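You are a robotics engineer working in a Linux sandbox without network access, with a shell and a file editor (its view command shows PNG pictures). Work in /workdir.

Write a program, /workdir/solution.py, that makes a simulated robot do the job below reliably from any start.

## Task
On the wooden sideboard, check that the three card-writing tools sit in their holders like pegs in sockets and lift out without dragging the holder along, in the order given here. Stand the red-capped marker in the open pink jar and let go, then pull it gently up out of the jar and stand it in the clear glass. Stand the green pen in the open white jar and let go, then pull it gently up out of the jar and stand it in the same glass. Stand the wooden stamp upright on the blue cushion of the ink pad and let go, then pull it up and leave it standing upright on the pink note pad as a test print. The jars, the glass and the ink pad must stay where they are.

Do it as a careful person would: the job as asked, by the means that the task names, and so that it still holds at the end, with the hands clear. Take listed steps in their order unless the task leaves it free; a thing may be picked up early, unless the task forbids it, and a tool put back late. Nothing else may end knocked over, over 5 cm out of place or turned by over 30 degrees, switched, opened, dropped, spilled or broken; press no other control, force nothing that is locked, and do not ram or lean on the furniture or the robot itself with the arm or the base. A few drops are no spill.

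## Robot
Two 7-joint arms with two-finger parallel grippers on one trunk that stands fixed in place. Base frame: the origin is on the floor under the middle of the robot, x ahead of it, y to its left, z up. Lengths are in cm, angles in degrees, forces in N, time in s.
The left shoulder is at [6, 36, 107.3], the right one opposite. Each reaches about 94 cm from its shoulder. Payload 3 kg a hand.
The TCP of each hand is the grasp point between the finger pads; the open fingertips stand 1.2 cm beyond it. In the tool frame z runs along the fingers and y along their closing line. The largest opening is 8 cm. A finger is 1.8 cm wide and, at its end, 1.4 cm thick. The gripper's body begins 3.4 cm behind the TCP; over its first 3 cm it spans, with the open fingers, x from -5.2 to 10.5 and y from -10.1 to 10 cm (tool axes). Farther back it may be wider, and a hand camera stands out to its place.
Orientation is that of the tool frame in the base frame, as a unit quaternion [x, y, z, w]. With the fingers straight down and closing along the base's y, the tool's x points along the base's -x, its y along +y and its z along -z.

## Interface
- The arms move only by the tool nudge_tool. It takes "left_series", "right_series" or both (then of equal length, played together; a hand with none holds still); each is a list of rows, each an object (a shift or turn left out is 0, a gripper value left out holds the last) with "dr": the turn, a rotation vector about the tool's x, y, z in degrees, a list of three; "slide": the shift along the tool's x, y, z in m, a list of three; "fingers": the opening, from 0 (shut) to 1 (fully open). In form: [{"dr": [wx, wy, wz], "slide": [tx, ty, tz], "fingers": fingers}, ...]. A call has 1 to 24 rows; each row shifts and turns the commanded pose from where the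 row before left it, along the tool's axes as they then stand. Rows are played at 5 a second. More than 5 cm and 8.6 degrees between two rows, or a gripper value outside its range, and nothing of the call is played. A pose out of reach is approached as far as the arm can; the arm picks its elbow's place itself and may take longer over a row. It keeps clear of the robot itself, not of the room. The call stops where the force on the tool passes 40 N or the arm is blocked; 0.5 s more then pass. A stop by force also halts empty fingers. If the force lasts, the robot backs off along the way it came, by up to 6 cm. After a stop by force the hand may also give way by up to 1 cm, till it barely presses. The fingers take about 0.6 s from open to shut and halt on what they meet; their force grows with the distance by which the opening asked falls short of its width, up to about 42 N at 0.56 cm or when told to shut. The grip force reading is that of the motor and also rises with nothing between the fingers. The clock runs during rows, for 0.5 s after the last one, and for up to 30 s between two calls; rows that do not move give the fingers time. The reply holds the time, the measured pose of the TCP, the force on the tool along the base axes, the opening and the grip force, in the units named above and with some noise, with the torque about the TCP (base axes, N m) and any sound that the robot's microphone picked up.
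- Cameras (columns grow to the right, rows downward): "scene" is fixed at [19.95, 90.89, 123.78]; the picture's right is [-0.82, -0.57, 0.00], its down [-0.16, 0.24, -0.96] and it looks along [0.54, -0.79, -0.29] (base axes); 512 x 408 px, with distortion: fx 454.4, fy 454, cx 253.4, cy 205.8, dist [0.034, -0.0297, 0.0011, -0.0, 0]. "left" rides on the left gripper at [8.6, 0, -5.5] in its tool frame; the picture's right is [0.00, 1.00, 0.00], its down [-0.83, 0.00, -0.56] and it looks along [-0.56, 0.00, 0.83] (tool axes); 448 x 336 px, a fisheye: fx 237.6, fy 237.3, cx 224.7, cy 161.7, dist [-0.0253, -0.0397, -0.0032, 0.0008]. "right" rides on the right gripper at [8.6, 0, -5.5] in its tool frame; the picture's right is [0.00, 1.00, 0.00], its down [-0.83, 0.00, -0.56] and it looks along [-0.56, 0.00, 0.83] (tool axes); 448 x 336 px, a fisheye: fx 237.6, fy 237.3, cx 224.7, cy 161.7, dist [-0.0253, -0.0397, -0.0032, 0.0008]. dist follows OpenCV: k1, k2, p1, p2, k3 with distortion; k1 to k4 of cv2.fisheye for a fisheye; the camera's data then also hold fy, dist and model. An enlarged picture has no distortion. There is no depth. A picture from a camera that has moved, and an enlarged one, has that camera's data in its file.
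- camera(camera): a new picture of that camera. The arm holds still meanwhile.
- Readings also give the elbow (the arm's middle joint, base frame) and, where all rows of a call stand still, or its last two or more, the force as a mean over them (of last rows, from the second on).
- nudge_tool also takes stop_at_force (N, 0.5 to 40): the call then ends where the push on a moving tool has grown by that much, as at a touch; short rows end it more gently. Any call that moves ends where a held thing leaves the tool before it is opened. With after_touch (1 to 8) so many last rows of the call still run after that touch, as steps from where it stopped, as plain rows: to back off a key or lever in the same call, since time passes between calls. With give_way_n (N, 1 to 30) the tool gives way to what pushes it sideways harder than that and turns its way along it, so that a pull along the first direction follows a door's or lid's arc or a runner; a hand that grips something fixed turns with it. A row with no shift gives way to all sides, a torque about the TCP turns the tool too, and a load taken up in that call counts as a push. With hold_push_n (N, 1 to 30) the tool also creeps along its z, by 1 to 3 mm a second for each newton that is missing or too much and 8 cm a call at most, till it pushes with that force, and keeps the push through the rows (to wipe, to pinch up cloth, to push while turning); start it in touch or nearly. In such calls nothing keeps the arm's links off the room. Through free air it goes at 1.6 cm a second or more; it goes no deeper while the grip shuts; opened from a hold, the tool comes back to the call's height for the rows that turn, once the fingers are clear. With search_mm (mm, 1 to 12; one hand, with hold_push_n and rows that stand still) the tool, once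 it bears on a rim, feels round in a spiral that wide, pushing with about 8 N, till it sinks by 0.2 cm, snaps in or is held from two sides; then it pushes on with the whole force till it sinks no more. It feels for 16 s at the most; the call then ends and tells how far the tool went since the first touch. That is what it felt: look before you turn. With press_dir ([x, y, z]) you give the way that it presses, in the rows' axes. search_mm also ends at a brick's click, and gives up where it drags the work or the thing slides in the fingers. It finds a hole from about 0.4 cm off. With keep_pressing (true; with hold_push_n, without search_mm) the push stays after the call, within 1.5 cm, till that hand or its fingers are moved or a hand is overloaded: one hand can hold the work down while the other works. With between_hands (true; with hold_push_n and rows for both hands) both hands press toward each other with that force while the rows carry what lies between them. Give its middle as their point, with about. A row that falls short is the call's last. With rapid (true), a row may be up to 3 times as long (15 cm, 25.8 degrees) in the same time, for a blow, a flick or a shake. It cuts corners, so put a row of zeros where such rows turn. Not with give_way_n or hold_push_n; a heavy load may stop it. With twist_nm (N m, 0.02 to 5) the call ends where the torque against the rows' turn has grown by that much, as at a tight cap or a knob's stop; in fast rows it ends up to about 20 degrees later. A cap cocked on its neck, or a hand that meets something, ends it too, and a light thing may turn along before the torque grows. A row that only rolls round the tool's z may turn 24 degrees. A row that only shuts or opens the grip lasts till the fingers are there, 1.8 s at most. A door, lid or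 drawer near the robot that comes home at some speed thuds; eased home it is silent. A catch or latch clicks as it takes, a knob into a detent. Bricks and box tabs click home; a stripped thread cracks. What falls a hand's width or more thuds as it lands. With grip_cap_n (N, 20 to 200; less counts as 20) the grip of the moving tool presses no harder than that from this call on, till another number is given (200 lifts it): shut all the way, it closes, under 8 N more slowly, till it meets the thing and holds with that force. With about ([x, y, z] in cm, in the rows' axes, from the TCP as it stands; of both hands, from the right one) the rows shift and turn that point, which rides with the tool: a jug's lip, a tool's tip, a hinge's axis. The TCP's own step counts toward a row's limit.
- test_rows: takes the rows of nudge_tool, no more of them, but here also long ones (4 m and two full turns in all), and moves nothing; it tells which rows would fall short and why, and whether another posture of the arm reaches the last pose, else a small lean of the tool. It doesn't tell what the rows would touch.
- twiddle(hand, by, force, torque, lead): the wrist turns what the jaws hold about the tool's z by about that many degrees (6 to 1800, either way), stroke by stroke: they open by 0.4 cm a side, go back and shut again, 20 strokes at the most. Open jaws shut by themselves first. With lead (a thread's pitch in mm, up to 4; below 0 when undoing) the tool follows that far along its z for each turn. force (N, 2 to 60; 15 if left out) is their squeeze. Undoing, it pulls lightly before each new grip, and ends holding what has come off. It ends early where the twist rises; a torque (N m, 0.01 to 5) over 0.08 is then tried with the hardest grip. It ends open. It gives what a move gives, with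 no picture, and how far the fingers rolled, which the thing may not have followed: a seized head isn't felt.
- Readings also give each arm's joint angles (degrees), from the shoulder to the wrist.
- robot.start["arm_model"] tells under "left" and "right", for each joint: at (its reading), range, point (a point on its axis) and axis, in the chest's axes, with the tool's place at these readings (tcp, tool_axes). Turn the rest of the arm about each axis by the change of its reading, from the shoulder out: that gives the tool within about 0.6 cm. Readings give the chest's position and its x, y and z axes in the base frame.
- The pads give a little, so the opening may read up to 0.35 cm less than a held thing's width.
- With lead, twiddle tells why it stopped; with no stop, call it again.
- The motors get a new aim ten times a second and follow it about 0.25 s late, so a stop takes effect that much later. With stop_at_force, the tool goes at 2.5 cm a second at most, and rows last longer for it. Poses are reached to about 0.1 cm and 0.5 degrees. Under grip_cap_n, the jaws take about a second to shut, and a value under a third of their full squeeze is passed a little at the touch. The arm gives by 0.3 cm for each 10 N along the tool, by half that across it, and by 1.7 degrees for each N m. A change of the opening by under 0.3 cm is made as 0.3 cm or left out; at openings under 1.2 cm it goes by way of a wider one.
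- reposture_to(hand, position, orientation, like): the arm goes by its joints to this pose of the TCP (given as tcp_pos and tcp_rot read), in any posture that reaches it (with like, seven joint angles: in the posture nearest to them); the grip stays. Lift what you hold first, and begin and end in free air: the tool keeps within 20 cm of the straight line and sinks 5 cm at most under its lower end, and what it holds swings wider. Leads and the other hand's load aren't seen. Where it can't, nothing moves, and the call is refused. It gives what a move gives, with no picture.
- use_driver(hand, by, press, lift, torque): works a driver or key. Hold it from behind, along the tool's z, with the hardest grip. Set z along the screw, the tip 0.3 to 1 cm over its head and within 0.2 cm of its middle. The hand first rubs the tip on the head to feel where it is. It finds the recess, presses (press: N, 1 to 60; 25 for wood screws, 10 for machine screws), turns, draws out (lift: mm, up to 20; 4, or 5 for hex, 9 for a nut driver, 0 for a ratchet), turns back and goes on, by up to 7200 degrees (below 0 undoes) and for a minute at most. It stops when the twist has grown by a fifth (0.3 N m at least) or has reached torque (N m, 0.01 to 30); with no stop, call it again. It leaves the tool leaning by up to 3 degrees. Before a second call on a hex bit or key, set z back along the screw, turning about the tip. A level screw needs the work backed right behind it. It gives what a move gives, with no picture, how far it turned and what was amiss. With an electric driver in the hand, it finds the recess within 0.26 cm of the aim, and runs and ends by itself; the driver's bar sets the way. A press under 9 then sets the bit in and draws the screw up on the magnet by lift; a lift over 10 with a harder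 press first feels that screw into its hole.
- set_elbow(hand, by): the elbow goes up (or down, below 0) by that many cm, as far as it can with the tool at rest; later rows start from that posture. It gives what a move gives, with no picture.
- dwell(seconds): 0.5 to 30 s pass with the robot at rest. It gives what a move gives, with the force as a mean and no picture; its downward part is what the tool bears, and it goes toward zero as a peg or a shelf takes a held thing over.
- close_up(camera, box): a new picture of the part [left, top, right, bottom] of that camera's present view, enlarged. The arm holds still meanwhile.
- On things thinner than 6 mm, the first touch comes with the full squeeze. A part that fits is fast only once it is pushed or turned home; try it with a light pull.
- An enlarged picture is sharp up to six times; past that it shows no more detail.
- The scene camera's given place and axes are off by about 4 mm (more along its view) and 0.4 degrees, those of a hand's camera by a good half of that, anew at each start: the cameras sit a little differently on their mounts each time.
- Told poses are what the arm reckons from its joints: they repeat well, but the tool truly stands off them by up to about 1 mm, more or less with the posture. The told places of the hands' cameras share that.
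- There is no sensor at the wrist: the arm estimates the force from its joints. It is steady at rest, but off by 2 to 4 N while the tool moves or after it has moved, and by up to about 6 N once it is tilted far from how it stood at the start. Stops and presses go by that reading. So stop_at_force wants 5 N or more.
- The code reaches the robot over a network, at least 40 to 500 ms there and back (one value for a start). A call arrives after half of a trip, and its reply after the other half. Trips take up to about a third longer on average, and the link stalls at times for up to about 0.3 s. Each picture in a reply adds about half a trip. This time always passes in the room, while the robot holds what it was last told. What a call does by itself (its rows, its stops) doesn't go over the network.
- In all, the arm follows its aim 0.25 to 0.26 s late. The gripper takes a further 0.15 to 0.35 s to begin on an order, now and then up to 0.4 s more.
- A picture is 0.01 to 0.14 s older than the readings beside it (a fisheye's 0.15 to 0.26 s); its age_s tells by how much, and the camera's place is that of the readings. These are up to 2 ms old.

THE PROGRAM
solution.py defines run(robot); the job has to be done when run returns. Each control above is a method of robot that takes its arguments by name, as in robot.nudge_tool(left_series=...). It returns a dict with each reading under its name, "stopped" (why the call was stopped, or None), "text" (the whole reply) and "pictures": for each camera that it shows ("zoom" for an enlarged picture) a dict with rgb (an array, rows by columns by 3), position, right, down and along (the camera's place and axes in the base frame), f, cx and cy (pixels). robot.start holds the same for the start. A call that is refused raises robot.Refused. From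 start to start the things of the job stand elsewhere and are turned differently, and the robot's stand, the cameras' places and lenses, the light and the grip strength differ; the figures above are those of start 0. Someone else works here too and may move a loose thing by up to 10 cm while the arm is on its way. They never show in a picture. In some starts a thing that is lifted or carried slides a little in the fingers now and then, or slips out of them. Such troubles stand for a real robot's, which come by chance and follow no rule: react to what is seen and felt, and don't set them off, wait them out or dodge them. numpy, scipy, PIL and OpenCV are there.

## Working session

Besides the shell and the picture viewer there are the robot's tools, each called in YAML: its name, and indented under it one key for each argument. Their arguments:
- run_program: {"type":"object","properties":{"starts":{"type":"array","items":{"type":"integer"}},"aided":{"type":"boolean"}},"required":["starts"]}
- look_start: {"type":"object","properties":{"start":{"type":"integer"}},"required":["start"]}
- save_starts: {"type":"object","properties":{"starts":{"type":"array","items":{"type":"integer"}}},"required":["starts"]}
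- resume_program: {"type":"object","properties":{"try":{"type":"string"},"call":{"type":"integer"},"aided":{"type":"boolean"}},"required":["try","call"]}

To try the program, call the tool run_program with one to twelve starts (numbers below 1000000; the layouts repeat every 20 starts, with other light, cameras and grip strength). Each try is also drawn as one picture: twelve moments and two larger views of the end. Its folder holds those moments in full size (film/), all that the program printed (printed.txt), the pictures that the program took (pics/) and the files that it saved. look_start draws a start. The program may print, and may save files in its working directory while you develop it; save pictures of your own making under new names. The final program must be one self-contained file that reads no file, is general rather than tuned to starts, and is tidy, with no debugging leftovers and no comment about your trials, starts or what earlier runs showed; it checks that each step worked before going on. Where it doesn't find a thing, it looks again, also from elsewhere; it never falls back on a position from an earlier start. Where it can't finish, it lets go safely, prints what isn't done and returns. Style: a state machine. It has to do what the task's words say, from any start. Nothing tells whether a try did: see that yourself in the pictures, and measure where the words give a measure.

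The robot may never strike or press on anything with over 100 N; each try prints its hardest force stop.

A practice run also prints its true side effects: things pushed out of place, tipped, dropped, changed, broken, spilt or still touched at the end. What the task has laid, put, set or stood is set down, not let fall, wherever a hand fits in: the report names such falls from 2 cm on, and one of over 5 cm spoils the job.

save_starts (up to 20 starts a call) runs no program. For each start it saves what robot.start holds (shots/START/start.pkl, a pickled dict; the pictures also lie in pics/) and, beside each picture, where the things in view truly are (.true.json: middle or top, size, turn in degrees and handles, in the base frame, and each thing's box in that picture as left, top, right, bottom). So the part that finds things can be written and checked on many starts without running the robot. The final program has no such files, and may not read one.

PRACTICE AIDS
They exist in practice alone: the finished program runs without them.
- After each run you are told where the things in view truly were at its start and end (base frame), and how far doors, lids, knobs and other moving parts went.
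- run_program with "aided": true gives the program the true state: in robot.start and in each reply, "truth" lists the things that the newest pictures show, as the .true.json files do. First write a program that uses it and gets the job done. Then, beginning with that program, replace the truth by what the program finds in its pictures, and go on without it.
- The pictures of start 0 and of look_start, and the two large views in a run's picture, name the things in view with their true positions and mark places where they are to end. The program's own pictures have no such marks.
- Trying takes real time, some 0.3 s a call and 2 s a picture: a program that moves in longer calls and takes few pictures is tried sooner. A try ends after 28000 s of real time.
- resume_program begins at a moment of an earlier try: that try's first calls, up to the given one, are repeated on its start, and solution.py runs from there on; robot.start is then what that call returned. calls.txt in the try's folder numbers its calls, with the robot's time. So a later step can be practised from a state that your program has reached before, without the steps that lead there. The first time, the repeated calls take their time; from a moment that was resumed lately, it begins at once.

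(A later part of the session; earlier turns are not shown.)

```bash
cd /workdir && cat src/5_*.py
```

```text
# ---------------------------------------------------------------------------------- planning

STICKS = ("marker", "pen")
TOOLS = STICKS + ("stamp",)
JARS = ("pink jar", "white jar")
CUPS = JARS + ("glass",)
PADS = ("ink pad", "note pad")
TIGHTEST = 0.35      # the least room that a plan may leave
ARM_MARGIN = 1.5     # more room for the arm's links, since it picks its elbow's place itself
SKIM = 0.12          # the fingertips' height over the top when they take something flat
STAND_OFF = 8.0      # from where the open hand comes in, and how far it backs off
OVER_RIM = 2.5       # how high a foot is held over a holder before it goes in
PLAY = 1.6           # between a tool and each open finger
BITE = 0.6           # how much narrower than a tool the fingers are told to close
GRIP_HEIGHTS = {"marker": (4.5, 3.3, 5.5, 2.0, 0.5), "pen": (4.5, 3.3, 5.2, 2.0, 0.5), "stamp": (6.0,)}
GRIP_ANGLES = (-90, -75, -60, -45, -30, 0, 25, 45, 52, 60, 70, 80, 90)
ROLLS = np.arange(0, 360, 15)


def opening_for(name):
    return 2 * (MODELS[name].radius + PLAY)


@dataclass
class World:
    """Where everything is believed to be."""
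    board: Sideboard
    poses: dict = field(default_factory=dict)
    inside: dict = field(default_factory=dict)      # the holder that each tool stands in or on

    def without(self, name):
        return World(self.board, {n: p for n, p in self.poses.items() if n != name})

    def guests(self, holder):
        return [name for name, where in self.inside.items() if holder and where == holder]

    def level(self, points):
        """The height of the top, or of the pad on it, under each point."""
        heights = np.zeros(points.shape[:-1])
        for name in set(PADS) & set(self.poses):
            local = carry(inverse(self.poses[name]), points)
            for centre, half in MODELS[name].boxes:
                over = (np.abs(local - centre) < half)[..., :2].all(-1)
                heights[over] = min(2 * half[2], MODELS[name].floor)
        return self.board.height + heights

    def gap(self, balls, skip=(), top=True):
        """The least distance of each set of balls from the wall, the sideboard and the things."""
        centres, radii = balls[..., :3], balls[..., 3]
        x, _, z = np.moveaxis(self.board.local(centres), -1, 0)
        gaps = self.board.WALL - x - radii
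        if top:
            gaps = np.minimum(gaps, z - radii)
        for name, where in self.poses.items():
            if name not in skip:
                near = norm(centres - origin(where)) - radii < 18
                distance = MODELS[name].distance(carry(inverse(where), centres[near])) - radii[near]
                gaps[near] = np.minimum(gaps[near], distance)
        return gaps.min(-1)

    def hand_gap(self, tools, opening, skip=()):
        """As gap, for the hand. Its fingers may come down to the top."""
        balls = carry_balls(tools, hand_balls(opening))
        fingers = balls.shape[-2] - len(PALM)
        return np.minimum(self.gap(balls[..., :fingers, :], skip, top=False), self.gap(balls[..., fingers:, :], skip))

    def sunk(self, tools, opening):
        """How far the poses have to rise for the fingertips to clear the top."""
        lowest = carry(tools, FINGERTIPS * [1, opening / 2 + 1.4, 1])[..., 2].min(-1)
        return np.maximum(self.board.height + SKIM - lowest, 0)


def eased(arm, tools, height):
    """The poses moved away from a shoulder that they are too near to, as they rise by this height."""
    outward = (origin(tools) - arm.shoulder) * [1, 1, 0]
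    return shifted(tools, unit(outward) * ramp(-norm(outward), -44, -30)[..., None] * max(height - 2.5, 0))


def backed_off(arm, tools, distance):
    return eased(arm, shifted(tools, distance * unit(0.7 * Z - axis_of(tools))), distance)


def rate(arm, world, tracks, gaps, opening):
    """The cost of each track of tool poses, and the joint angles along it. Its first pose is the crucial one."""
    costs, joints = np.full(len(tracks), np.inf), np.zeros(tracks.shape[:2] + (7,))
    wrists = origin(tracks) - 21 * axis_of(tracks)
    live = np.flatnonzero((gaps > TIGHTEST) & (norm(wrists - arm.shoulder).max(1) < 81))
    for k in range(tracks.shape[1]):
        if len(live):
            gaps[live] = np.minimum(gaps[live], world.hand_gap(tracks[live, k], opening))
            live = live[gaps[live] > TIGHTEST]
    for k in range(tracks.shape[1]):
        if len(live):
            goals = tracks[live, k]
            joints[live, k], met = arm.follow(goals, joints[live, 0], 8) if k else arm.solve(goals)
            gaps[live] = np.minimum(gaps[live], world.gap(arm.balls(joints[live, k])) - ARM_MARGIN)
            live = live[met & (gaps[live] > TIGHTEST)]
    sweep = np.abs(joints[live] - joints[live, :1]).max((1, 2))
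    costs[live] = (3 * ramp(-gaps[live], -2.5, 0) ** 2 + 2 * ramp(-arm.slack(joints[live]).min(1), -25, 0) ** 2
                   + 2 * ramp(sweep, 25, 70))
    return costs, joints


def foot_of(name, where):
    """The lower end of a tool's axis."""
    model = MODELS[name]
    return origin(where) + model.bottom * axis_of(where) * np.where(axis_of(where)[..., 2:] < 0, -1, 1)


def standing(name, foot, toward):
    """The pose of a stick with this foot whose axis runs through the other point."""
    direction = unit(toward - foot)
    return aimed(foot - MODELS[name].bottom * direction, direction)


def ways_out(world, name, where, holder):
    """The rigid motions that take a tool from where it is into free air.

    A stick in a cup is first swung about its foot to the middle of the mouth, so that it comes out freely.
    """
    if holder not in CUPS:
        return pose(np.outer([1.5, 5, 9], Z))
    mouth = origin(world.poses[holder]) + Z * MODELS[holder].top
    foot = foot_of(name, where)
    old, new = unit(origin(where) - foot), unit(mouth - foot)
    swing = pose(foot + 0.3 * Z, rotation(np.degrees(np.cross(old, new)))) @ pose(-foot)
    return pose(np.array([0 * Z, (mouth - foot) * 0.6, mouth - foot + OVER_RIM * Z])) @ swing


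@dataclass
class Pick:
    arm: Arm
    cost: float
    opening: float
    flipped: bool           # a stick is to stand on its z end
    track: np.ndarray       # the hand at the grip, at the stand-off, nearly there, and on its way out
    joints: np.ndarray
    grip: np.ndarray        # the hand in the frame of the tool as that is to stand


def picks(arm, world, name, aside=0.0, askew=0.0, play=PLAY):
    """The ways for this arm to take the tool.

    Where a lying stick is hemmed in, the hand may come down aside of it or askew: the fingers draw it in line.
    """
    where, holder = world.poses[name], world.inside.get(name)
    slope = axis_of(where)[2]
    lying = abs(slope) < 0.1
    flips = [False] if name not in STICKS else [False, True] if abs(slope) < 0.4 else [slope < 0]
    heights = GRIP_HEIGHTS[name] if lying else GRIP_HEIGHTS[name][:2]
    flip, height, angle, roll = grid(flips, heights, GRIP_ANGLES, ROLLS[::6] if lying else ROLLS)
    upright = where @ turn(Y, 180 * flip)
    pinch = origin(upright) + height[:, None] * axis_of(upright)
    upright = pose(pinch + aside * np.cross(Z, axis_of(where))) @ turn(Z, askew) @ pose(-pinch) @ upright
    opening = min(8.0, 2 * (MODELS[name].radius + abs(aside) + play))
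    tools = upright @ turn(Z, roll) @ pose(np.outer(height, Z)) @ turn(Y, 180 - angle) @ pose(-PAD * Z)
    rise = world.sunk(tools, opening)
    tools = shifted(tools, np.outer(rise, Z))
    way_out = [way @ tools if holder in CUPS else eased(arm, way @ tools, way[2, 3])
               for way in ways_out(world, name, where, holder)]
    tracks = np.stack([tools, backed_off(arm, tools, STAND_OFF), backed_off(arm, tools, 2.5)] + way_out, 1)
    others = world.without(name)
    gaps = World(world.board, {name: where}).gap(carry_balls(tools, PALM), top=False) + 1
    if aside or askew:
        gaps = np.minimum(gaps, 3 * others.gap(carry_balls(upright, MODELS[name].balls()), top=False))
        gaps[world.board.inset(origin(upright)) < 2] = 0
    costs, joints = rate(arm, others, tracks, np.where(rise < 0.95, gaps, 0), opening)
    costs += 0.5 * np.abs(heights[0] - height) + 1.5 * ramp(np.abs(tools[:, 2, 1]), 0.1, 0.8)
    costs += 0.3 * np.abs(angle) / 90 + 0.8 * ramp(np.abs(angle), 60, 90) + 0.3 * rise
    costs += 1.5 * ramp(-angle, 0, 30)      # the hand's camera would see the tool end-on
    costs += 0.8 * (flip != (name == "pen")) + 0.6 * abs(aside) + abs(askew) / 14 + (PLAY - play)
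    grips = inverse(upright) @ tools
    order = [i for i in np.argsort(-costs) if np.isfinite(costs[i])]
    if name in STICKS:      # a round thing needs only the best roll of each grip
        order = {(flip[i], height[i], angle[i]): i for i in order}.values()
    return [Pick(arm, costs[i], opening, bool(flip[i]), tracks[i], joints[i], grips[i]) for i in order]


@dataclass
class Seats:
    """Poses in which a tool could be let go, the poses to come down from, and their costs."""
    holder: str
    poses: np.ndarray
    hovers: np.ndarray
    costs: np.ndarray


def cup_seats(world, arms, name, holder):
    """Seats for a stick in a cup: leaning a little, clear of a stick that is there already."""
    cup, base = MODELS[holder], origin(world.poses[holder])
    floor_room, mouth_room = cup.bore - MODELS[name].radius, cup.mouth - MODELS[name].radius
    guests = [guest for guest in world.guests(holder) if guest != name]
    bearings = np.arange(0, 360, 30)
    if guests:
        low, high = grid(bearings, bearings)
        feet, mouths = 0.72 * floor_room * compass(low), 0.55 * mouth_room * compass(high)
    else:
        feet, mouths = -0.55 * floor_room * compass(bearings), 0.2 * mouth_room * compass(bearings)
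    feet, mouths = base + feet + Z * cup.floor, base + mouths + Z * cup.top
    poses = standing(name, feet, mouths)
    hovers = shifted(poses, mouths + OVER_RIM * Z - feet)
    if guests:
        path = np.stack([shifted(poses, f * (origin(hovers) - origin(poses))) for f in (0, 0.3, 0.6)], 1)
        only = World(world.board, {n: world.poses[n] for n in guests})
        costs = -3 * only.gap(carry_balls(path, MODELS[name].balls()), top=False).min(1)
        best = np.argsort(costs)[:12]
        poses, hovers, costs = poses[best], hovers[best], costs[best] - costs.min()
    else:
        rests = standing(name, base - floor_room * compass(bearings) + Z * cup.floor,
                         base + mouth_room * compass(bearings) + Z * cup.top)
        tops = origin(rests) + 5 * axis_of(rests)
        reach = np.min([norm(tops - arm.shoulder) for arm in arms], 0)
        room = world.gap(np.hstack([tops - 4 * Z, np.zeros((len(tops), 1))])[:, None], (name, holder), top=False)
        costs = 2 * ramp(-room, -10, -2) + (holder != "glass") * 5 * ramp(reach, 82, 96)
    rolls = turn(Z, ROLLS)
    return Seats(holder, (poses[:, None] @ rolls).reshape(-1, 4, 4), (hovers[:, None] @ rolls).reshape(-1, 4, 4),
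                 np.repeat(costs, len(ROLLS)))


def pad_seats(world, holder):
    """Seats for the stamp on a pad, with its whole foot on the cushion or the paper."""
    half_turns = np.arange(0, 360, 180 if holder == "ink pad" else 90)
    along, yaw, half = grid((-0.8, 0, 0.8) if holder == "ink pad" else (0,), (-14, -7, 0, 7, 14), half_turns)
    poses = world.poses[holder] @ pose(np.outer(along, X) + Z * MODELS[holder].floor) @ turn(Z, yaw + half)
    return Seats(holder, poses, shifted(poses, 3.5 * Z), (yaw / 11) ** 2 + np.abs(along))


def free_room(world, spots):
    """How far these spots on the top are from all things and from its edges."""
    return np.minimum(world.gap(np.hstack([spots, 0 * spots[:, :1]])[:, None], top=False), world.board.inset(spots) + 1)


def spare_seats(world, arms, name, goal):
    """Seats on the bare top from which a tool can be taken anew, in a better way, to the goal."""
    spots = world.board.spots(3.0)
    shoulder = min((arm.shoulder for arm in arms), key=lambda s: norm(s - origin(world.poses[goal])))
    room = free_room(world.without(name), spots)
    costs = 4 * ramp(-room, -15, -5) + np.abs(norm(spots - shoulder) - 64) / 15
    best = [i for i in np.argsort(costs) if room[i] > 5][:12]
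    index, swing = grid(np.array(best, int), np.arange(0, 360, 20))
    yaw = bearing_of(spots[index] - shoulder)
    if name not in STICKS:
        yaw += bearing_of(world.poses[goal][:3, 0]) - bearing_of(origin(world.poses[goal]) - shoulder)
    poses = pose(spots[index]) @ turn(Z, yaw + swing) @ MODELS[name].restings[0]
    costs = costs[index] + 2 * np.abs(np.sin(np.radians(swing)))
    return Seats(None, poses, shifted(poses, 7 * Z), costs)


@dataclass
class Place:
    cost: float
    seat: np.ndarray        # the thing when it is let go
    hover: np.ndarray       # the thing before it comes down
    joints: np.ndarray      # the arm at that time


def best_place(arm, world, name, grip, seats):
    """The best way to bring the tool, held with this grip, into one of the seats; None if there is none."""
    poses, hovers, costs = seats.poses, seats.hovers, seats.costs
    if seats.holder is None and name in STICKS:      # roll it so that the fingers close level
        roll = turn(Z, -np.degrees(np.arctan2(-grip[0, 1], grip[1, 1])) + np.array([0, 180]))[:, None]
        poses, hovers, costs = (poses @ roll).reshape(-1, 4, 4), (hovers @ roll).reshape(-1, 4, 4), np.tile(costs, 2)
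    if not len(poses):
        return None
    rise = world.sunk(poses @ grip, opening_for(name))
    poses = shifted(poses, np.outer(rise, Z))
    things = np.stack([poses, hovers, shifted(poses, (origin(hovers) - origin(poses)) / 2)], 1)
    tools = things @ grip
    tracks = np.concatenate([tools, np.stack([backed_off(arm, tools[:, 0], d) for d in (3, STAND_OFF)], 1)], 1)
    others = world.without(name)
    skip = [seats.holder] + world.guests(seats.holder)
    gaps = others.gap(carry_balls(things, MODELS[name].balls()), skip, top=False).min(1)
    rated, joints = rate(arm, others, tracks, np.where(rise < 0.8, gaps, 0), opening_for(name))
    lean = unit(axis_of(poses) * [1, 1, 0])
    onto_palm = ramp(-(lean * axis_of(tools[:, 0])).sum(1), 0, 0.7) * (seats.holder in CUPS)
    costs = costs + rated + rise + 0.5 * onto_palm
    best = costs.argmin()
    return Place(costs[best], poses[best], hovers[best], joints[best, 1]) if np.isfinite(costs[best]) else None


def best_pick(arms, world, name, seats, extra_cost):
    """The pick that is cheapest together with the placing that it allows, and that cost."""
    best, least, placings = None, np.inf, {}
    manners = [[(0, 0, PLAY)]]
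    if name in STICKS and abs(axis_of(world.poses[name])[2]) < 0.1:
        manners.append(list(itertools.product((-2, -1, 0, 1, 2), (-24, -12, 0, 12, 24), (0.9,))))
    for manner in manners:
        if least < 4.5:
            break
        options = [pick for arm in arms for way in manner for pick in picks(arm, world, name, *way)]
        for pick in sorted(options, key=lambda pick: pick.cost + extra_cost(pick))[:250]:
            cost = pick.cost + extra_cost(pick)
            if cost + seats.costs.min(initial=np.inf) + 0.15 >= least:
                break
            key = pick.arm.name, (pick.grip.round(1) + 0.0).tobytes()
            if key not in placings:
                placings[key] = best_place(pick.arm, world, name, pick.grip, seats)
            if placings[key] and cost + placings[key].cost < least:
                best, least = pick, cost + placings[key].cost
    return best, least


def body_balls(arm, joints, opening, load):
    hand = hand_balls(opening) if load is None else np.vstack([hand_balls(opening), load])
    return np.concatenate([arm.balls(joints), carry_balls(arm.chain(joints)[0], hand)], -2)


def room_for(arm, world, joints, opening, load, rival):
    """The room that the postures leave to the world and to the balls of the other arm."""
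    balls = body_balls(arm, joints, opening, load)
    coarse = np.concatenate([balls[..., :12:2, :], carry_balls(arm.chain(joints)[0], HAND_ROUGHLY)], -2)
    between = norm(coarse[..., :, None, :3] - rival[:, :3]) - coarse[..., 3:] - rival[:, 3]
    return np.minimum(world.gap(balls), between.min((-1, -2)))


def route(arm, world, start, end, opening, load, rival):
    """Postures from start to end, with free straight ways between them; None if there are none."""
    fractions = np.linspace(0, 1, 26)[:, None]
    bump = np.minimum(1, 5 * np.minimum(fractions, 1 - fractions))
    ends = room_for(arm, world, np.array([start, end]), opening, load, rival)
    wanted = np.minimum(np.minimum(ends[0] + 12 * fractions[:, 0], ends[1] + 12 * (1 - fractions[:, 0])), 4)
    for count, scatter in ((1, 0), (60, 7), (200, 16)):
        detours = RANDOM.normal(0, scatter, (count, 1, 7)) * [1, 1, 0.7, 1.3, 1, 1.3, 1]
        detours[..., 1] -= scatter * 1.3
        paths = np.clip(start + fractions * (end - start) + bump * detours, arm.low + 1, arm.high - 1)
        room = room_for(arm, world, paths, opening, load, rival)
        costs = 3 * np.maximum(wanted - room, 0).max(1) + norm(detours[:, 0]) / 40
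        if load is not None:
            tools = origin(arm.chain(paths)[0])
            inset = world.board.inset(tools)
            costs += 0.15 * np.maximum(np.minimum(inset[0, [0, -1]].min(), 6) - inset, 0).max(1)
        costs[room.min(1) < min(ends.min() - 0.3, 1.0)] = np.inf
        best = costs.argmin()
        if costs[best] < (0.6, 2.0, np.inf)[(scatter > 0) + (scatter > 10)]:
            return list(paths[best, [5, 20]]) * (scatter > 0) + [end]
    return None


def viewpoints(arm, world, target, skip, joints, load, rival, slant, nearest, earlier):
    """Postures from which the arm's camera looks at the target point, best first.

    slant and nearest are the preferred angle from the vertical and distance; earlier holds places of the
    camera to keep away from.
    """
    sideways = (0,) if load is None else (-24, 24)
    bearing, zenith, farther, pitch, yaw = grid(np.arange(0, 360, 20), (15, 30, 45, 58), (0, 7), (0, 18), sideways)
    sight = turn(Z, bearing) @ turn(Y, 180 - zenith)
    eyes = target - (nearest + farther[:, None]) * axis_of(sight)
    tools = pose(eyes) @ sight @ turn(Y, -pitch) @ turn(X, yaw) @ inverse(CAMERA)
    line = eyes[:, None] + np.linspace(0.3, 1, 12)[:, None] * (target - eyes)[:, None]
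    hidden = world.gap(np.concatenate([line, np.zeros(line.shape[:2] + (1,))], -1), skip, top=False)
    postures, met = arm.solve(tools)
    room = room_for(arm, world, postures, 8.0, load, rival)
    costs = (np.abs(zenith - slant) / 20 + farther / 14 + pitch / 60 + 2 * ramp(-hidden, -3, 0)
             + norm(postures - joints) / 150 + ramp(-arm.slack(postures), -20, 0) + ramp(-room, -6, -2))
    for eye in earlier:
        costs += 5 * ramp(unit(eyes - target) @ unit(eye - target), np.cos(np.radians(60)), np.cos(np.radians(15)))
    return [postures[i] for i in np.argsort(costs) if met[i] and room[i] > 2][:5]


def rest_posture(arm, board, eye):
    """A posture that is out of the other arm's way and out of the view of the camera at this place."""
    side, outward = np.sign(arm.shoulder[1]), np.array([65, 80, 52, 95])
    postures = np.tile([0.0, -35, 0, 135, 0, 80, 0], (len(outward), 1))
    postures[:, 0] = side * (max(side * board.bearing, -20) + outward) * np.sign(arm.axes[0, 2])
    sight = np.linspace(eye, board.spots(10).mean(0) + 30 * board.frame[:3, 1], 20)
    balls = body_balls(arm, postures, 8.0, None)
    room = (norm(balls[:, :, None, :3] - sight) - balls[..., 3:]).min((1, 2))
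    return postures[np.minimum(room, 14).argmax()]
```

```bash
cd /workdir && cat src/6_*.py src/7_*.py
```

```text
# ---------------------------------------------------------------------------- finding things

FAINT = 0.4          # the score under which a thing counts as not seen,
CLEAR = 0.6          # and that over which it counts as plainly seen
NEAR = 17.0          # how far around its last place a thing is looked for first


@dataclass
class Sighting:
    pose: np.ndarray
    holder: str = None
    score: float = 0.0
    seen: float = 0.0       # how many views of the whole outline the score rests on


def unhidden(views, world, name):
    """The views, less what other things hide of this one, or, for the glass, show through it."""
    point = origin(world.poses[name])
    solid = set(world.poses) & set(TOOLS + JARS) - {name, world.inside.get(name)}
    return [view.behind(np.vstack([np.zeros((0, 4))] + [
        carry_balls(world.poses[other], MODELS[other].balls()) for other in solid
        if name == "glass" or norm(origin(world.poses[other]) - view.eye) < norm(point - view.eye) - 2])) for view in views]


def bare_outline(world, name, where, holder):
    """The part of a thing's outline that its holder leaves in sight."""
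    outline = MODELS[name].outline
    if holder not in CUPS:
        return outline
    return outline[carry(where, outline[:, :3])[:, 2] > world.board.height + MODELS[holder].opaque + 0.3]


def graded(views, world, name, where, holder):
    colour, edges, seen = agreement(views, bare_outline(world, name, where, holder), where[None], 0.5)
    return Sighting(where, holder, colour[0] + 0.3 * edges[0], seen[0])


def rests_level(world, name, where, holder):
    """Whether the thing rests in its usual way on one level, so that a single view tells its pose."""
    if name not in TOOLS:
        return True
    usual = abs(axis_of(where)[2] - axis_of(MODELS[name].restings[0])[2]) < 0.02
    return usual and holder not in CUPS and np.ptp(world.level(carry(where, MODELS[name].balls()[:, :3]))) < 0.1


def pad_under(world, name, where):
    """The pad on whose cushion or paper the stamp stands upright, if any."""
    if name == "stamp" and axis_of(where)[2] > 0.97:
        for pad in set(PADS) & set(world.poses):
            if (np.abs(origin(inverse(world.poses[pad]) @ where)[:2]) < (2.2, 1.6 if pad == "ink pad" else 2.2)).all():
                return pad
    return None


def refined(views, world, name, where, holder, slack):
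    """The best sighting within about slack of this pose."""
    model = MODELS[name]
    outline = bare_outline(world, name, where, holder)
    if holder in CUPS:
        cup, base = MODELS[holder], origin(world.poses[holder])

        def misfit(poses):
            foot = foot_of(name, poses) - base
            mouth = foot + axis_of(poses) * ((cup.top - foot[:, 2]) / axis_of(poses)[:, 2])[:, None]
            return 0.3 * ((foot[:, 2] - cup.floor) ** 2 + np.maximum(norm(foot[:, :2]) + model.radius - cup.bore - 0.5, 0) ** 2
                          + np.maximum(norm(mouth[:, :2]) + model.radius - cup.mouth, 0) ** 2)

        about = where @ pose(outline[:, :3].mean(0))
        best = fit(views, outline, where, about, slack * np.array([1, 1, 0.5, 9, 9, 0]), misfit)
    elif len(views) > 1 and not rests_level(world, name, where, holder):
        best = fit(views, outline, where, where, slack * np.array([1, 1, 1, 9, 9, 9 * (name not in STICKS)]))
    else:
        freedom = slack * np.array([1, 1, 0, 0, 0, 12 * bool(model.symmetry)])
        best = fit(views, outline, where, pose(origin(where)), freedom)
    return graded(views, world, name, best, holder if holder in CUPS else pad_under(world, name, best))


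def rough_scores(views, outline, poses):
    return np.concatenate([np.dot((1, 0.3), agreement(views, outline, block, 0.7)[:2])
                           for block in np.array_split(poses, 1 + len(poses) // 4000)])


def poses_on_top(views, world, name, spots, resting):
    """The poses, resting this way, that put the thing's key colour on a spot where the views show it."""
    model = MODELS[name]
    colour, point = COLOURS.index(model.key[0]), carry(resting, model.key[1][None])[0]
    if name in CUPS:
        return pose(spots)
    if name in TOOLS:
        spots = np.column_stack([spots[:, :2], world.level(spots)])

    def shown(points):
        pixels = [view.project(points + Z * point[2]) for view in views]
        seen = np.array([view.sees(p) for view, p in zip(views, pixels)])
        return (np.array([view.shows(colour, p) for view, p in zip(views, pixels)]) * seen).sum(0) / np.maximum(seen.sum(0), 1)

    hint = shown(spots)
    spots, hint = spots[hint > 0.2], hint[hint > 0.2]
    hint -= 0.6 * shown(spots[:, None] + 7.5 * compass(np.arange(0, 360, 60))).mean(1)
    turns = turn(Z, np.arange(0, model.symmetry, 12)) @ pose(-point * [1, 1, 0]) @ resting
    return (pose(spots[np.argsort(-hint)[:700]])[:, None] @ turns).reshape(-1, 4, 4)


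def on_top(views, world, name, spots, avoid):
    """The likeliest sightings of the thing on the top, clear of the cups and of the places to avoid."""
    model, guesses = MODELS[name], []
    for resting in model.restings:
        poses = poses_on_top(views, world, name, spots, resting)
        for place in [origin(world.poses[cup]) for cup in CUPS if cup in world.poses and cup != name] + list(avoid):
            poses = poses[norm((origin(poses) - place)[:, :2]) > (5.0 if name in CUPS else 3.3)]
        scores = rough_scores(views, model.outline[::3], poses) if len(poses) else []
        for _ in range(min(3, len(poses))):
            guess = poses[scores.argmax()]
            guesses.append((scores.max(), guess))
            distance = norm(origin(poses) - origin(guess))
            scores[(distance < 2.5) & ((axis_of(poses) @ axis_of(guess)) > 0.8)] = 0
    least = max([0.1] + [0.7 * score for score, _ in guesses])
    return [refined(views, world, name, guess, None, 0.7) for score, guess in guesses if score > least]


def in_cup(views, world, name, holder):
    """The likeliest sightings of a stick in the cup, one for either end up."""
    cup, base, radius = MODELS[holder], origin(world.poses[holder]), MODELS[name].radius
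    low, high, out = grid(np.arange(0, 360, 45), np.arange(0, 360, 15), (0.4, 0.9))
    upright = standing(name, base + (cup.bore - radius) * compass(low) + Z * cup.floor,
                       base + out[:, None] * (cup.mouth - radius) * compass(high) + Z * cup.top)
    found = []
    for poses in (upright, upright @ turn(Y, 180)):
        scores = rough_scores(views, bare_outline(world, name, poses[0], holder), poses)
        if scores.max() > 0.2:
            found.append(refined(views, world, name, poses[scores.argmax()], holder, 0.5))
    return found


def best_sighting(views, world, name, avoid=()):
    """Where the views show the thing most likely: near its last place or, with none, anywhere on the sideboard."""
    last = world.poses.get(name)

    def distance(points):
        return np.zeros(points.shape[:-1]) if last is None else norm((points - origin(last))[..., :2])

    spots = world.board.spots(0.6)
    found = on_top(views, world, name, spots[distance(spots) < NEAR], avoid)
    if last is not None:
        found.append(refined(views, world, name, last, world.inside[name], 0.7))
    for cup in CUPS:
        if name in STICKS and cup in world.poses and distance(origin(world.poses[cup])) < NEAR:
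            found += in_cup(views, world, name, cup)

    def merit(one):
        toppled = name == "stamp" and axis_of(one.pose)[2] < 0.9
        return one.score - 0.012 * distance(origin(one.pose)) - 0.1 * toppled

    return max(found, key=merit, default=Sighting(pose()))


def redness(views, where):
    """How much redder than its neck the label of a jar is."""
    values = []
    for view in views:
        around = compass(bearing_of(view.eye - origin(where)) + np.linspace(-55, 55, 12))
        label, neck = (view.project(origin(where) + radius * around + np.array(heights)[:, None, None] * Z)
                       for radius, heights in ((3.0, (1.4, 2.2, 3.0, 3.8)), (2.6, (5.9, 6.4))))
        if view.sees(label).mean() > 0.6 and view.sees(neck).mean() > 0.6:
            label, neck = (np.median(view.tones(view.pick(view.logs, p[view.sees(p)]))[1]) for p in (label, neck))
            values.append(label - neck)
    return np.mean(values) if values else 0.1


def in_hand(views, load, hand):
    """The grip that the views show. The believed one is kept unless another fits clearly better."""
    outline, believed = MODELS[load.name].outline, load.pose(hand)
    along = axis_of(believed)
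    across = unit(np.cross(hand[:3, 1], along))
    pinch = pose(origin(hand) + PAD * axis_of(hand), np.column_stack([across, np.cross(along, across), along]))

    def settled(guess, freedom):
        best = fit(views, outline, guess, pinch, freedom)
        return np.dot((1, 0.5), agreement(views, outline, best[None], 0.15)[:2])[0], best

    slides, tilts = grid(np.arange(-10, 10.1, 0.5) * (1 if load.name in STICKS else 0.1), np.arange(-48, 49, 4))
    others = pinch @ turn(Y, tilts) @ pose(np.outer(slides, Z)) @ inverse(pinch) @ believed
    rival = others[np.argmax(rough_scores(views, outline, others) - 0.03 * np.abs(slides) - 0.003 * np.abs(tilts))]
    freedom = [0.25, 0.06, 0.5, 0.6, 4, 0] if load.name in STICKS else [0.25, 0.06, 0.4, 2.5, 4, 4]
    kept, _ = settled(believed, [0.06, 0.06, 0.1, 0.4, 0.5, 0.5])
    score, best = max(settled(believed, freedom), settled(rival, freedom), key=lambda result: result[0])
    if score < max(CLEAR, kept + 0.06):
        return load.grip
    return inverse(best @ turn(Y, 180 * load.flipped)) @ hand


# --------------------------------------------------------------------------------- the robot

class Setback(Exception):
    """A move didn't go as planned."""


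class Refusal(Setback):
    """The robot wouldn't make a move."""


class Missing(Setback):
    """A thing is nowhere to be seen."""

    def __init__(self, name):
        super().__init__(f"the {name} is nowhere to be seen")
        self.name = name


@dataclass
class Load:
    """A tool in a hand."""
    arm: Arm
    name: str
    grip: np.ndarray        # the hand in the frame of the tool as that is to stand
    flipped: bool

    def balls(self):
        return carry_balls(inverse(self.grip), MODELS[self.name].balls())

    def pose(self, hand):
        return hand @ inverse(self.grip) @ turn(Y, 180 * self.flipped)


class Rig:
    """Moves the arms and takes pictures, and keeps the latest readings."""

    def __init__(self, robot):
        self.robot = robot
        self.readings = dict(robot.start)
        self.arms = [Arm(name, robot.start) for name in ("left", "right")]
        self.active = None
        self.load = None
        self.camera_errors = dict.fromkeys(robot.start["pictures"], np.zeros(3))
        for arm in self.arms:
            view = self.view(robot.start["pictures"], arm.name)
            self.camera_errors[arm.name] = mount_error(view, self.tool(arm), self.opening(arm))

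    def call(self, control, **arguments):
        try:
            reply = getattr(self.robot, control)(**arguments)
        except self.robot.Refused as refusal:
            raise Refusal(f"{control} was refused: {refusal}") from refusal
        self.readings.update(reply)
        return reply

    def tool(self, arm):
        turned = Rotation.from_quat(self.readings[f"{arm.name}_tcp_rot"]).as_matrix()
        return pose(self.readings[f"{arm.name}_tcp_pos"], turned)

    def joints(self, arm):
        return np.array(self.readings[f"{arm.name}_joint angles"], float)

    def opening(self, arm):
        return self.readings[f"{arm.name}_grip_width"]

    def other(self, arm):
        return self.arms[arm is self.arms[0]]

    def balls(self, arm):
        return np.vstack([arm.balls(self.joints(arm)), carry_balls(self.tool(arm), hand_balls(self.opening(arm)))])

    def rival(self, arm):
        """Balls that roughly fill out the other arm."""
        other = self.other(arm)
        return np.vstack([other.balls(self.joints(other)), carry_balls(self.tool(other), HAND_ROUGHLY)])

    def view(self, pictures, camera):
        mounts = {arm.name: self.tool(arm) for arm in self.arms}
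        correction = mounts.get(camera, pose())[:3, :3] @ self.camera_errors[camera]
        return View(pictures[camera], np.vstack([self.balls(arm) for arm in self.arms]), correction)

    def photo(self, camera):
        return self.view(self.call("camera", camera=camera)["pictures"], camera)

    def glide(self, arm, goals, pace=1.5, guard=None):
        """Moves the hand along straight lines, by pace in each row. Returns why it stopped short, or None."""
        poses = [self.tool(arm)]
        for goal in goals:
            distance, angle = apart(poses[-1], goal)
            count = int(np.ceil(max(distance / pace, angle / min(6, 4 * pace), 0.5)))
            poses += list(blend(poses[-1], goal, np.arange(1, count + 1) / count))
        steps = inverse(np.array(poses[:-1])) @ np.array(poses[1:])
        rows = [{"slide": (origin(step) / 100).tolist(), "dr": rotation_vector(step[:3, :3]).tolist()} for step in steps]
        for first in range(0, len(rows), 24):
            options = {f"{arm.name}_series": rows[first:first + 24], **({"stop_at_force": guard} if guard else {})}
            stopped = self.call("nudge_tool", **options)["stopped"]
            if stopped:
                return stopped
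        return None

    def reach(self, arm, goals, pace=1.5, guard=None):
        """As glide, but the hand has to arrive."""
        stopped = self.glide(arm, goals, pace, guard)
        if not stopped and apart(self.tool(arm), goals[-1])[0] > 0.2:
            stopped = self.glide(arm, goals[-1:], pace, guard)
        distance, angle = apart(self.tool(arm), goals[-1])
        if stopped or distance > 0.5 or angle > 2.5:
            raise Setback(f"the {arm.name} hand ended {distance:.1f} cm and {angle:.0f} degrees short ({stopped})")

    def swing(self, arm, postures):
        """Moves the arm by its joints through the postures; where that is refused, by rows along the same way."""
        for goal in postures:
            start = self.joints(arm)
            count = int(np.ceil((np.abs(goal - start) / [50, 40, 50, 50, 60, 60, 110]).max()))
            for joints in np.linspace(start, goal, count + 1)[1:]:
                way = arm.chain(np.linspace(self.joints(arm), joints, 5)[1:])[0]
                turned = Rotation.from_matrix(way[-1, :3, :3]).as_quat()
                try:
                    stopped = self.call("reposture_to", hand=arm.name, position=origin(way[-1]).tolist(),
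                                        orientation=turned.tolist(), like=joints.tolist())["stopped"]
                except Refusal:
                    stopped = self.glide(arm, way, 2.0)
                if stopped:
                    raise Setback(f"the {arm.name} arm was stopped on its way ({stopped})")

    def load_balls(self, arm):
        return self.load.balls() if self.load and self.load.arm is arm else None

    def travel(self, arm, world, postures):
        """Takes the arm to the first of the postures that it has a free way to."""
        for posture in postures:
            way = route(arm, world, self.joints(arm), posture, self.opening(arm), self.load_balls(arm), self.rival(arm))
            if way:
                return self.swing(arm, way)
        raise Setback(f"the {arm.name} arm has no free way")

    def park(self, arm, world):
        posture = rest_posture(arm, world.board, np.array(self.robot.start["pictures"]["scene"]["position"]))
        if np.abs(posture - self.joints(arm)).max() > 10:
            self.travel(arm, world, [posture])

    def take_turn(self, arm, world):
        """Makes room for this arm to work."""
        if self.active is not arm:
            self.park(self.other(arm), world)
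            self.active = arm

    def set_fingers(self, arm, opening, rows=4):
        self.call("nudge_tool", **{f"{arm.name}_series": [{"fingers": min(1.0, opening / 8)}] * rows})

    def holds(self, arm, name):
        """Whether the fingers, told to grip the tool, have stopped on something as thick as that."""
        return abs(self.opening(arm) - 2 * MODELS[name].radius) < BITE - 0.17
```

```bash
cd /workdir && cat src/8_*.py src/9_*.py
```

```text
class Lookout:
    """Keeps the world up to date with the cameras."""

    def __init__(self, rig):
        self.rig = rig
        views = [rig.view(rig.robot.start["pictures"], camera) for camera in ("scene", "left", "right")]
        self.world = World(find_sideboard(views))
        self.first_views = [view.classify(self.world.board.spots(2.0)) for view in views]
        self.blur = {}          # grows with how far off, and how flat, the view was that each pose comes from
        self.proof = {}         # the close views of the things whose pose is sure
        self.doubted = {}       # where a tool wasn't confirmed; if it is measured there again, that holds

    def note(self, name, sighting, blur=np.inf):
        """Takes the sighting for the thing's pose. What stands in or on it has moved along."""
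        world = self.world
        shift = origin(sighting.pose) - origin(world.poses.get(name, sighting.pose))
        if norm(shift) > 1.2:
            self.proof.pop(name, None)
            for guest in world.guests(name):
                world.poses[guest] = shifted(world.poses[guest], shift)
                self.proof.pop(guest, None)
        world.poses[name], world.inside[name], self.blur[name] = sighting.pose, sighting.holder, blur

    def forget(self, name):
        for record in (self.world.poses, self.world.inside, self.proof):
            record.pop(name, None)

    def survey(self):
        """Finds all things roughly, and the cups, which the arms have to keep clear of, exactly."""
        for name in CUPS + PADS + TOOLS:
            sighting = best_sighting(self.first_views, self.world, name)
            if sighting.score > FAINT:
                self.note(name, sighting)
        for name in CUPS:
            self.find(name)
        self.tell_jars_apart()
        self.rig.camera_errors["scene"] = aim_error(self.first_views[0], {cup: self.world.poses[cup] for cup in CUPS})

    def tell_jars_apart(self):
        pink, white = (redness(self.proof[jar], self.world.poses[jar]) for jar in JARS)
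        if pink < white:
            for record in (self.world.poses, self.blur, self.proof):
                record[JARS[0]], record[JARS[1]] = record[JARS[1]], record[JARS[0]]

    def picture(self, camera):
        return self.rig.photo(camera).classify(self.world.board.spots(2.0))

    def past_load(self, view):
        load = self.rig.load
        return view.behind(carry_balls(self.rig.tool(load.arm), load.balls())) if load else view

    def follow(self, view, names):
        """Sharpens the poses of the things that the view shows, and notes those that were moved."""
        world = self.world
        for name in [name for name in CUPS + PADS + TOOLS if name in names and name in world.poses]:
            where, holder = world.poses[name], world.inside[name]
            views = unhidden([self.past_load(view)], world, name)
            offset = view.eye - origin(where)
            blur = max(norm(offset), 22) ** 2 / max(offset[2], 1)
            here = graded(views, world, name, where, holder)
            plain = here.seen > 0.6 and norm(offset) / view.picture["f"] < 0.27 and unit(offset)[2] > 0.25
            if not plain or not rests_level(world, name, where, holder):
                continue
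            if here.score < CLEAR or blur < self.blur[name]:
                here = refined(views, world, name, where, holder, 0.4)
            if here.score < CLEAR:
                there = best_sighting(views, world, name)
                if there.score > max(CLEAR + 0.1, here.score + 0.3):
                    self.proof.pop(name, None)
                    self.note(name, there)
            elif blur < self.blur[name] and here.score > CLEAR + 0.15:
                self.note(name, here, blur)

    def confirm(self, name, view):
        """Whether this closer view still shows the tool where it was; its pose is then corrected."""
        world = self.world
        if name not in self.proof:
            return False
        where, holder, views = world.poses[name], world.inside[name], unhidden([view], world, name)
        earlier = [] if rests_level(world, name, where, holder) else self.proof[name]
        here = refined(views + earlier, world, name, where, holder, 0.4)
        alone = graded(views, world, name, here.pose, holder)
        if alone.score > 0.5 and apart(here.pose, where)[1] < 10:
            self.note(name, here, 20)
        elif alone.seen > 0.4 and norm(origin(where) - self.doubted.get(name, np.inf)) > 1.0:
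            self.doubted[name] = origin(where)
            del self.proof[name]
        return name in self.proof

    def watch(self, names, in_free_air=True):
        """Sees whether these things are still in their places, and how the tool lies in the fingers."""
        rig, load = self.rig, self.rig.load
        views = [self.picture(load.arm.name), self.picture("scene")]
        if not rig.holds(load.arm, load.name):
            raise Setback(f"the {load.name} slipped out")
        if in_free_air:
            load.grip = in_hand(views, load, rig.tool(load.arm))
        for view in views:
            self.follow(view, names)

    def look_at(self, point, name, slant, nearest, earlier):
        """A picture of this point from a good side, away from the earlier views."""
        rig, world = self.rig, self.world
        arms = sorted(rig.arms, key=lambda arm: norm(arm.shoulder - point) - 14 * (arm is rig.active))
        skip = [name, world.inside.get(name)] + world.guests(name)
        for arm in [rig.load.arm] if rig.load else arms:
            rig.take_turn(arm, world)
            postures = viewpoints(arm, world, point, skip, rig.joints(arm), rig.load_balls(arm), rig.rival(arm),
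                                  slant, nearest, [view.eye for view in earlier])
            if postures:
                rig.travel(arm, world, postures)
                view = self.picture(arm.name)
                self.follow(view, set(world.poses) - {name})
                return self.past_load(view)
        raise Setback(f"no camera can be brought near the {name}")

    def measure(self, name):
        """Looks at the thing from close by till its pose is sure. False if it isn't about there."""
        world, views, misses = self.world, [], 0
        while len(views) < 4 and misses < 2:
            where = world.poses[name]
            standing_up = world.inside[name] in CUPS
            point = origin(where) + 3 * Z * (standing_up or name in CUPS + ("stamp",))
            slant = 50 if standing_up else 38 if name in CUPS + ("stamp",) else 15
            views.append(self.look_at(point, name, slant, 24, views))
            latest = unhidden(views[-2:], world, name)
            sighting = best_sighting(latest, world, name)
            if sighting.score < FAINT:
                misses += 1
                continue
            self.note(name, sighting)
            enough = len(views) > 1 or rests_level(world, name, sighting.pose, sighting.holder)
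            if enough and sighting.score > CLEAR - 0.06 * (len(views) - 1) and apart(sighting.pose, where)[0] < 6:
                self.note(name, refined(latest, world, name, sighting.pose, sighting.holder, 0.3), 34)
                self.proof[name] = latest
                return True
        return False

    def find(self, name):
        """Makes sure of the thing's pose. Where it isn't at its last place, looks all over the sideboard."""
        world, decoys = self.world, []
        if name in world.poses and self.measure(name):
            return
        last = origin(world.poses.get(name, world.board.frame))
        stations = carry(world.board.frame, np.array(
            [[-22, y, 0] for y in np.arange(world.board.ends[1] - 14, -50, -26)]))
        views = []
        for station in 2 * sorted(stations, key=lambda station: norm(station - last)):
            self.forget(name)
            views.append(self.look_at(station, name, 20, 40, views[-len(stations):][:1] * (len(views) >= len(stations))))
            sighting = best_sighting([views[-1], self.past_load(self.picture("scene"))], world, name, decoys)
            if sighting.score > FAINT:
                self.note(name, sighting)
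                if self.measure(name):
                    return
                decoys.append(origin(sighting.pose))
        self.forget(name)
        raise Missing(name)


# ----------------------------------------------------------------------------------- the job

STEPS = (("marker", "pink jar"), ("marker", "glass"), ("pen", "white jar"), ("pen", "glass"),
         ("stamp", "ink pad"), ("stamp", "note pad"))
HOMES = dict(STEPS)      # where each tool ends
PATIENCE = 30            # how often one step may be begun or planned anew
TOUCH = 5.0              # N: the push that tells that a tool has come down,
GENTLE = 7.0             # and the most that the hand may meet on its way in or out


class State(enum.Enum):
    """Each state is handled by the method of Job with its name, which returns the next state."""
    SURVEY = "survey"
    CHOOSE = "choose"
    APPROACH = "approach"
    GRASP = "grasp"
    LIFT = "lift"
    CARRY = "carry"
    SET_DOWN = "set_down"
    LET_GO = "let_go"
    CHECK = "check"
    RECOVER = "recover"
    REVIEW = "review"
    ABANDON = "abandon"
    FINISH = "finish"
    DONE = "done"


class Job:
    def __init__(self, robot):
        self.rig = Rig(robot)
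        self.lookout = Lookout(self.rig)
        self.world = self.lookout.world
        self.done, self.given_up = set(), set()
        self.effort = collections.Counter()
        self.step = STEPS[0]
        self.reviewed = False
        self.pick = self.place = self.seats = None
        self.failed_picks = []

    def run(self):
        state = State.SURVEY
        while state is not State.DONE:
            try:
                state = getattr(self, state.value)()
            except Setback as setback:
                print(f"{state.value}: {setback}")
                state = self.after(state, setback)

    def after(self, state, setback):
        self.effort[self.step] += 3
        if isinstance(setback, Missing):
            self.given_up |= {tool for tool, holder in STEPS if setback.name in (tool, holder)}
        if self.effort[self.step] <= 2 * PATIENCE and state is not State.FINISH:
            return State.RECOVER
        return {State.ABANDON: State.FINISH, State.FINISH: State.DONE}.get(state, State.ABANDON)

    def open_steps(self):
        return [step for step in STEPS if step not in self.done]

    def seats_in(self, tool, holder):
        return cup_seats(self.world, self.rig.arms, tool, holder) if holder in CUPS else pad_seats(self.world, holder)

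    def survey(self):
        self.lookout.survey()
        return State.CHOOSE

    def choose(self):
        """Takes the next open step, looks at its holder and its tool, and plans the pick."""
        rig, world = self.rig, self.world
        if self.effort[self.step] > PATIENCE:
            self.given_up.add(self.step[0])
        steps = [step for step in self.open_steps() if step[0] not in self.given_up]
        if not steps:
            return State.FINISH if self.reviewed else State.REVIEW
        if self.step != steps[0]:
            self.step, self.failed_picks = steps[0], []
            self.lookout.proof.pop(self.step[1], None)
        self.effort[self.step] += 1
        tool, holder = self.step
        for name in (holder, tool):
            if name not in self.lookout.proof:
                self.lookout.find(name)

        def extra_cost(pick):
            failures = sum(apart(pick.track[0], failed)[1] < 20 for failed in self.failed_picks)
            return 0.5 * (pick.arm is not rig.active) + 1.5 * failures

        self.pick, cost = best_pick(rig.arms, world, tool, self.seats_in(tool, holder), extra_cost)
        if cost > 8:      # rather put it down somewhere better first
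            detour, detour_cost = best_pick(rig.arms, world, tool, spare_seats(world, rig.arms, tool, holder), extra_cost)
            if self.pick is None:
                self.pick = detour
        if self.pick is None:
            raise Setback(f"there is no way to take the {tool}")
        return State.APPROACH

    def approach(self):
        """Brings the open hand before the tool and takes a last look."""
        rig, world, pick, tool = self.rig, self.world, self.pick, self.step[0]
        rig.take_turn(pick.arm, world)
        rig.set_fingers(pick.arm, pick.opening)
        planned = world.poses[tool]
        rig.travel(pick.arm, world, [pick.joints[1]])
        view = self.lookout.picture(pick.arm.name)
        self.lookout.follow(view, set(world.poses) - {tool})
        if not self.lookout.confirm(tool, view):
            print(f"The {tool} isn't where it was.")
            return State.CHOOSE
        correction = world.poses[tool] @ inverse(planned)
        pick.track = correction @ pick.track
        pick.track[0] = shifted(pick.track[0], Z * world.sunk(pick.track[0], pick.opening))
        if world.hand_gap(pick.track[[0, 2]], pick.opening, [tool]).min() < TIGHTEST / 2:
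            return State.CHOOSE
        return State.GRASP

    def grasp(self):
        rig, pick, tool = self.rig, self.pick, self.step[0]
        self.failed_picks.append(pick.track[0])
        rig.reach(pick.arm, pick.track[1:3], 1.0, GENTLE)
        if rig.glide(pick.arm, pick.track[:1], 0.3, GENTLE):
            if apart(rig.tool(pick.arm), pick.track[0])[0] > 0.4:
                raise Setback(f"the hand met something on its way to the {tool}")
            rig.glide(pick.arm, [shifted(rig.tool(pick.arm), SKIM * Z)])
        rig.set_fingers(pick.arm, 2 * MODELS[tool].radius - BITE, 6)
        if not rig.holds(pick.arm, tool):
            raise Setback(f"the fingers closed to {rig.opening(pick.arm):.1f} cm, which isn't the {tool}")
        rig.load = Load(pick.arm, tool, pick.grip, pick.flipped)
        self.lookout.forget(tool)
        return State.LIFT

    def lift(self):
        """Pulls the tool gently up into free air."""
        self.rig.reach(self.pick.arm, self.pick.track[3:], 0.5, GENTLE)
        self.failed_picks.pop()
        self.lookout.watch(MODELS)
        return State.CARRY

    def carry(self):
        """Brings the tool over its holder, and again if the holder has moved or the tool has slid."""
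        rig, world, load = self.rig, self.world, self.rig.load
        tool, holder = self.step
        self.effort[self.step] += 1
        self.place = None
        if self.effort[self.step] <= PATIENCE and tool not in self.given_up:
            if holder not in self.lookout.proof:
                self.lookout.find(holder)
            self.seats = self.seats_in(tool, holder)
            self.place = best_place(load.arm, world, tool, load.grip, self.seats)
        if self.place is None:
            self.seats = spare_seats(world, rig.arms, tool, holder)
            self.place = best_place(load.arm, world, tool, load.grip, self.seats)
        if self.place is None:
            raise Setback(f"there is no place for the {tool}")
        rig.travel(load.arm, world, [self.place.joints])
        grip, base = load.grip, origin(world.poses[holder])
        self.lookout.watch(MODELS)
        if holder not in self.lookout.proof or apart(inverse(load.grip), inverse(grip))[0] > 1.0:
            return State.CARRY
        shift = origin(world.poses[holder]) - base
        self.place.seat, self.place.hover = shifted(self.place.seat, shift), shifted(self.place.hover, shift)
        return State.SET_DOWN

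    def set_down(self):
        """Lowers the tool till it bears on the floor of its holder."""
        rig, load, place = self.rig, self.rig.load, self.place
        tool, holder = self.step[0], self.seats.holder
        seat, hover = place.seat @ load.grip, place.hover @ load.grip
        down = unit(origin(seat) - origin(hover))
        rig.reach(load.arm, [hover], 1.0, GENTLE)
        touched = rig.glide(load.arm, [shifted(seat, -0.8 * down)], 0.5, GENTLE)
        touched = touched or rig.glide(load.arm, [shifted(seat, 1.6 * down)], 0.1, TOUCH)
        short = (origin(seat) - origin(rig.tool(load.arm))) @ down
        self.lookout.watch([holder], in_free_air=False)
        if not touched or short > (1.5 if holder in CUPS else 0.9) or (holder and holder not in self.lookout.proof):
            rig.reach(load.arm, [hover], 0.5, GENTLE)
            raise Setback(f"the {tool} didn't come to rest where it should")
        rig.glide(load.arm, [shifted(rig.tool(load.arm), -0.1 * down)])
        return State.LET_GO

    def let_go(self):
        rig, load = self.rig, self.rig.load
        hand = rig.tool(load.arm)
        rig.set_fingers(load.arm, opening_for(load.name), 8)
        rig.load = None
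        self.lookout.note(load.name, Sighting(load.pose(hand), self.seats.holder))
        rig.reach(load.arm, [backed_off(load.arm, hand, distance) for distance in (3, STAND_OFF)], 0.6, GENTLE)
        return State.CHECK

    def check(self):
        """The step is done if the tool is seen to stand in its holder by itself."""
        tool, holder = self.step
        self.lookout.find(tool)
        if self.world.inside[tool] == holder:
            self.done.add(self.step)
            print(f"The {tool} stands {'in' if holder in CUPS else 'on'} the {holder}.")
        return State.CHOOSE

    def recover(self):
        """Gets the hand into free air after a setback, and has things looked at anew."""
        rig, load, arm = self.rig, self.rig.load, self.rig.active
        for name in self.step:
            self.lookout.proof.pop(name, None)
        if arm is None:
            return State.SURVEY
        hand = rig.tool(arm)
        if load and rig.holds(arm, load.name):
            lowest = (carry_balls(hand, load.balls())[:, 2] - self.world.board.height).min()
            rig.glide(arm, [eased(arm, shifted(hand, Z * max(12 - lowest, 0.5)), 12 - lowest)], 0.5, 2 * GENTLE)
            self.lookout.watch(MODELS)
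            return State.CARRY
        if load:
            rig.load = None
            under = origin(load.pose(hand)) * [1, 1, 0] + Z * self.world.board.height
            self.lookout.note(load.name, Sighting(pose(under) @ MODELS[load.name].restings[0]))
        if rig.opening(arm) < opening_for(self.step[0]) - 1.5:
            rig.set_fingers(arm, opening_for(self.step[0]) - 1.2)
        if self.world.hand_gap(hand, rig.opening(arm)) < 3:
            rig.glide(arm, [backed_off(arm, hand, STAND_OFF)], 0.6, 2 * GENTLE)
        return State.CHOOSE

    def review(self):
        """Looks once more that the tools put away earlier are still in their places."""
        self.reviewed = True
        for tool in STICKS:
            if (tool, HOMES[tool]) in self.done:
                self.lookout.find(tool)
                if self.world.inside[tool] != HOMES[tool]:
                    self.done.remove((tool, HOMES[tool]))
        return State.CHOOSE

    def abandon(self):
        """Lowers what a hand still holds onto the nearest free part of the top, and lets it go."""
        rig, world, load = self.rig, self.world, self.rig.load
        if load:
            hand = rig.tool(load.arm)
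            spots = world.board.spots(2.0)
            ways = spots - origin(load.pose(hand))
            way = ways[np.argmin(norm(ways) + 10 * np.maximum(10 - free_room(world, spots), 0))]
            rig.glide(load.arm, [shifted(hand, way * [1, 1, 0])], 1.0, GENTLE)
            rig.glide(load.arm, [shifted(rig.tool(load.arm), way * Z)], 0.3, TOUCH)
            rig.set_fingers(load.arm, opening_for(load.name), 8)
            rig.load = None
            rig.glide(load.arm, [backed_off(load.arm, rig.tool(load.arm), STAND_OFF)], 0.6, GENTLE)
        return State.FINISH

    def finish(self):
        for tool, holder in self.open_steps():
            print(f"Not done: the {tool} into or onto the {holder}.")
        for arm in self.rig.arms:
            self.rig.park(arm, self.world)
        return State.DONE


def run(robot):
    Job(robot).run()
```

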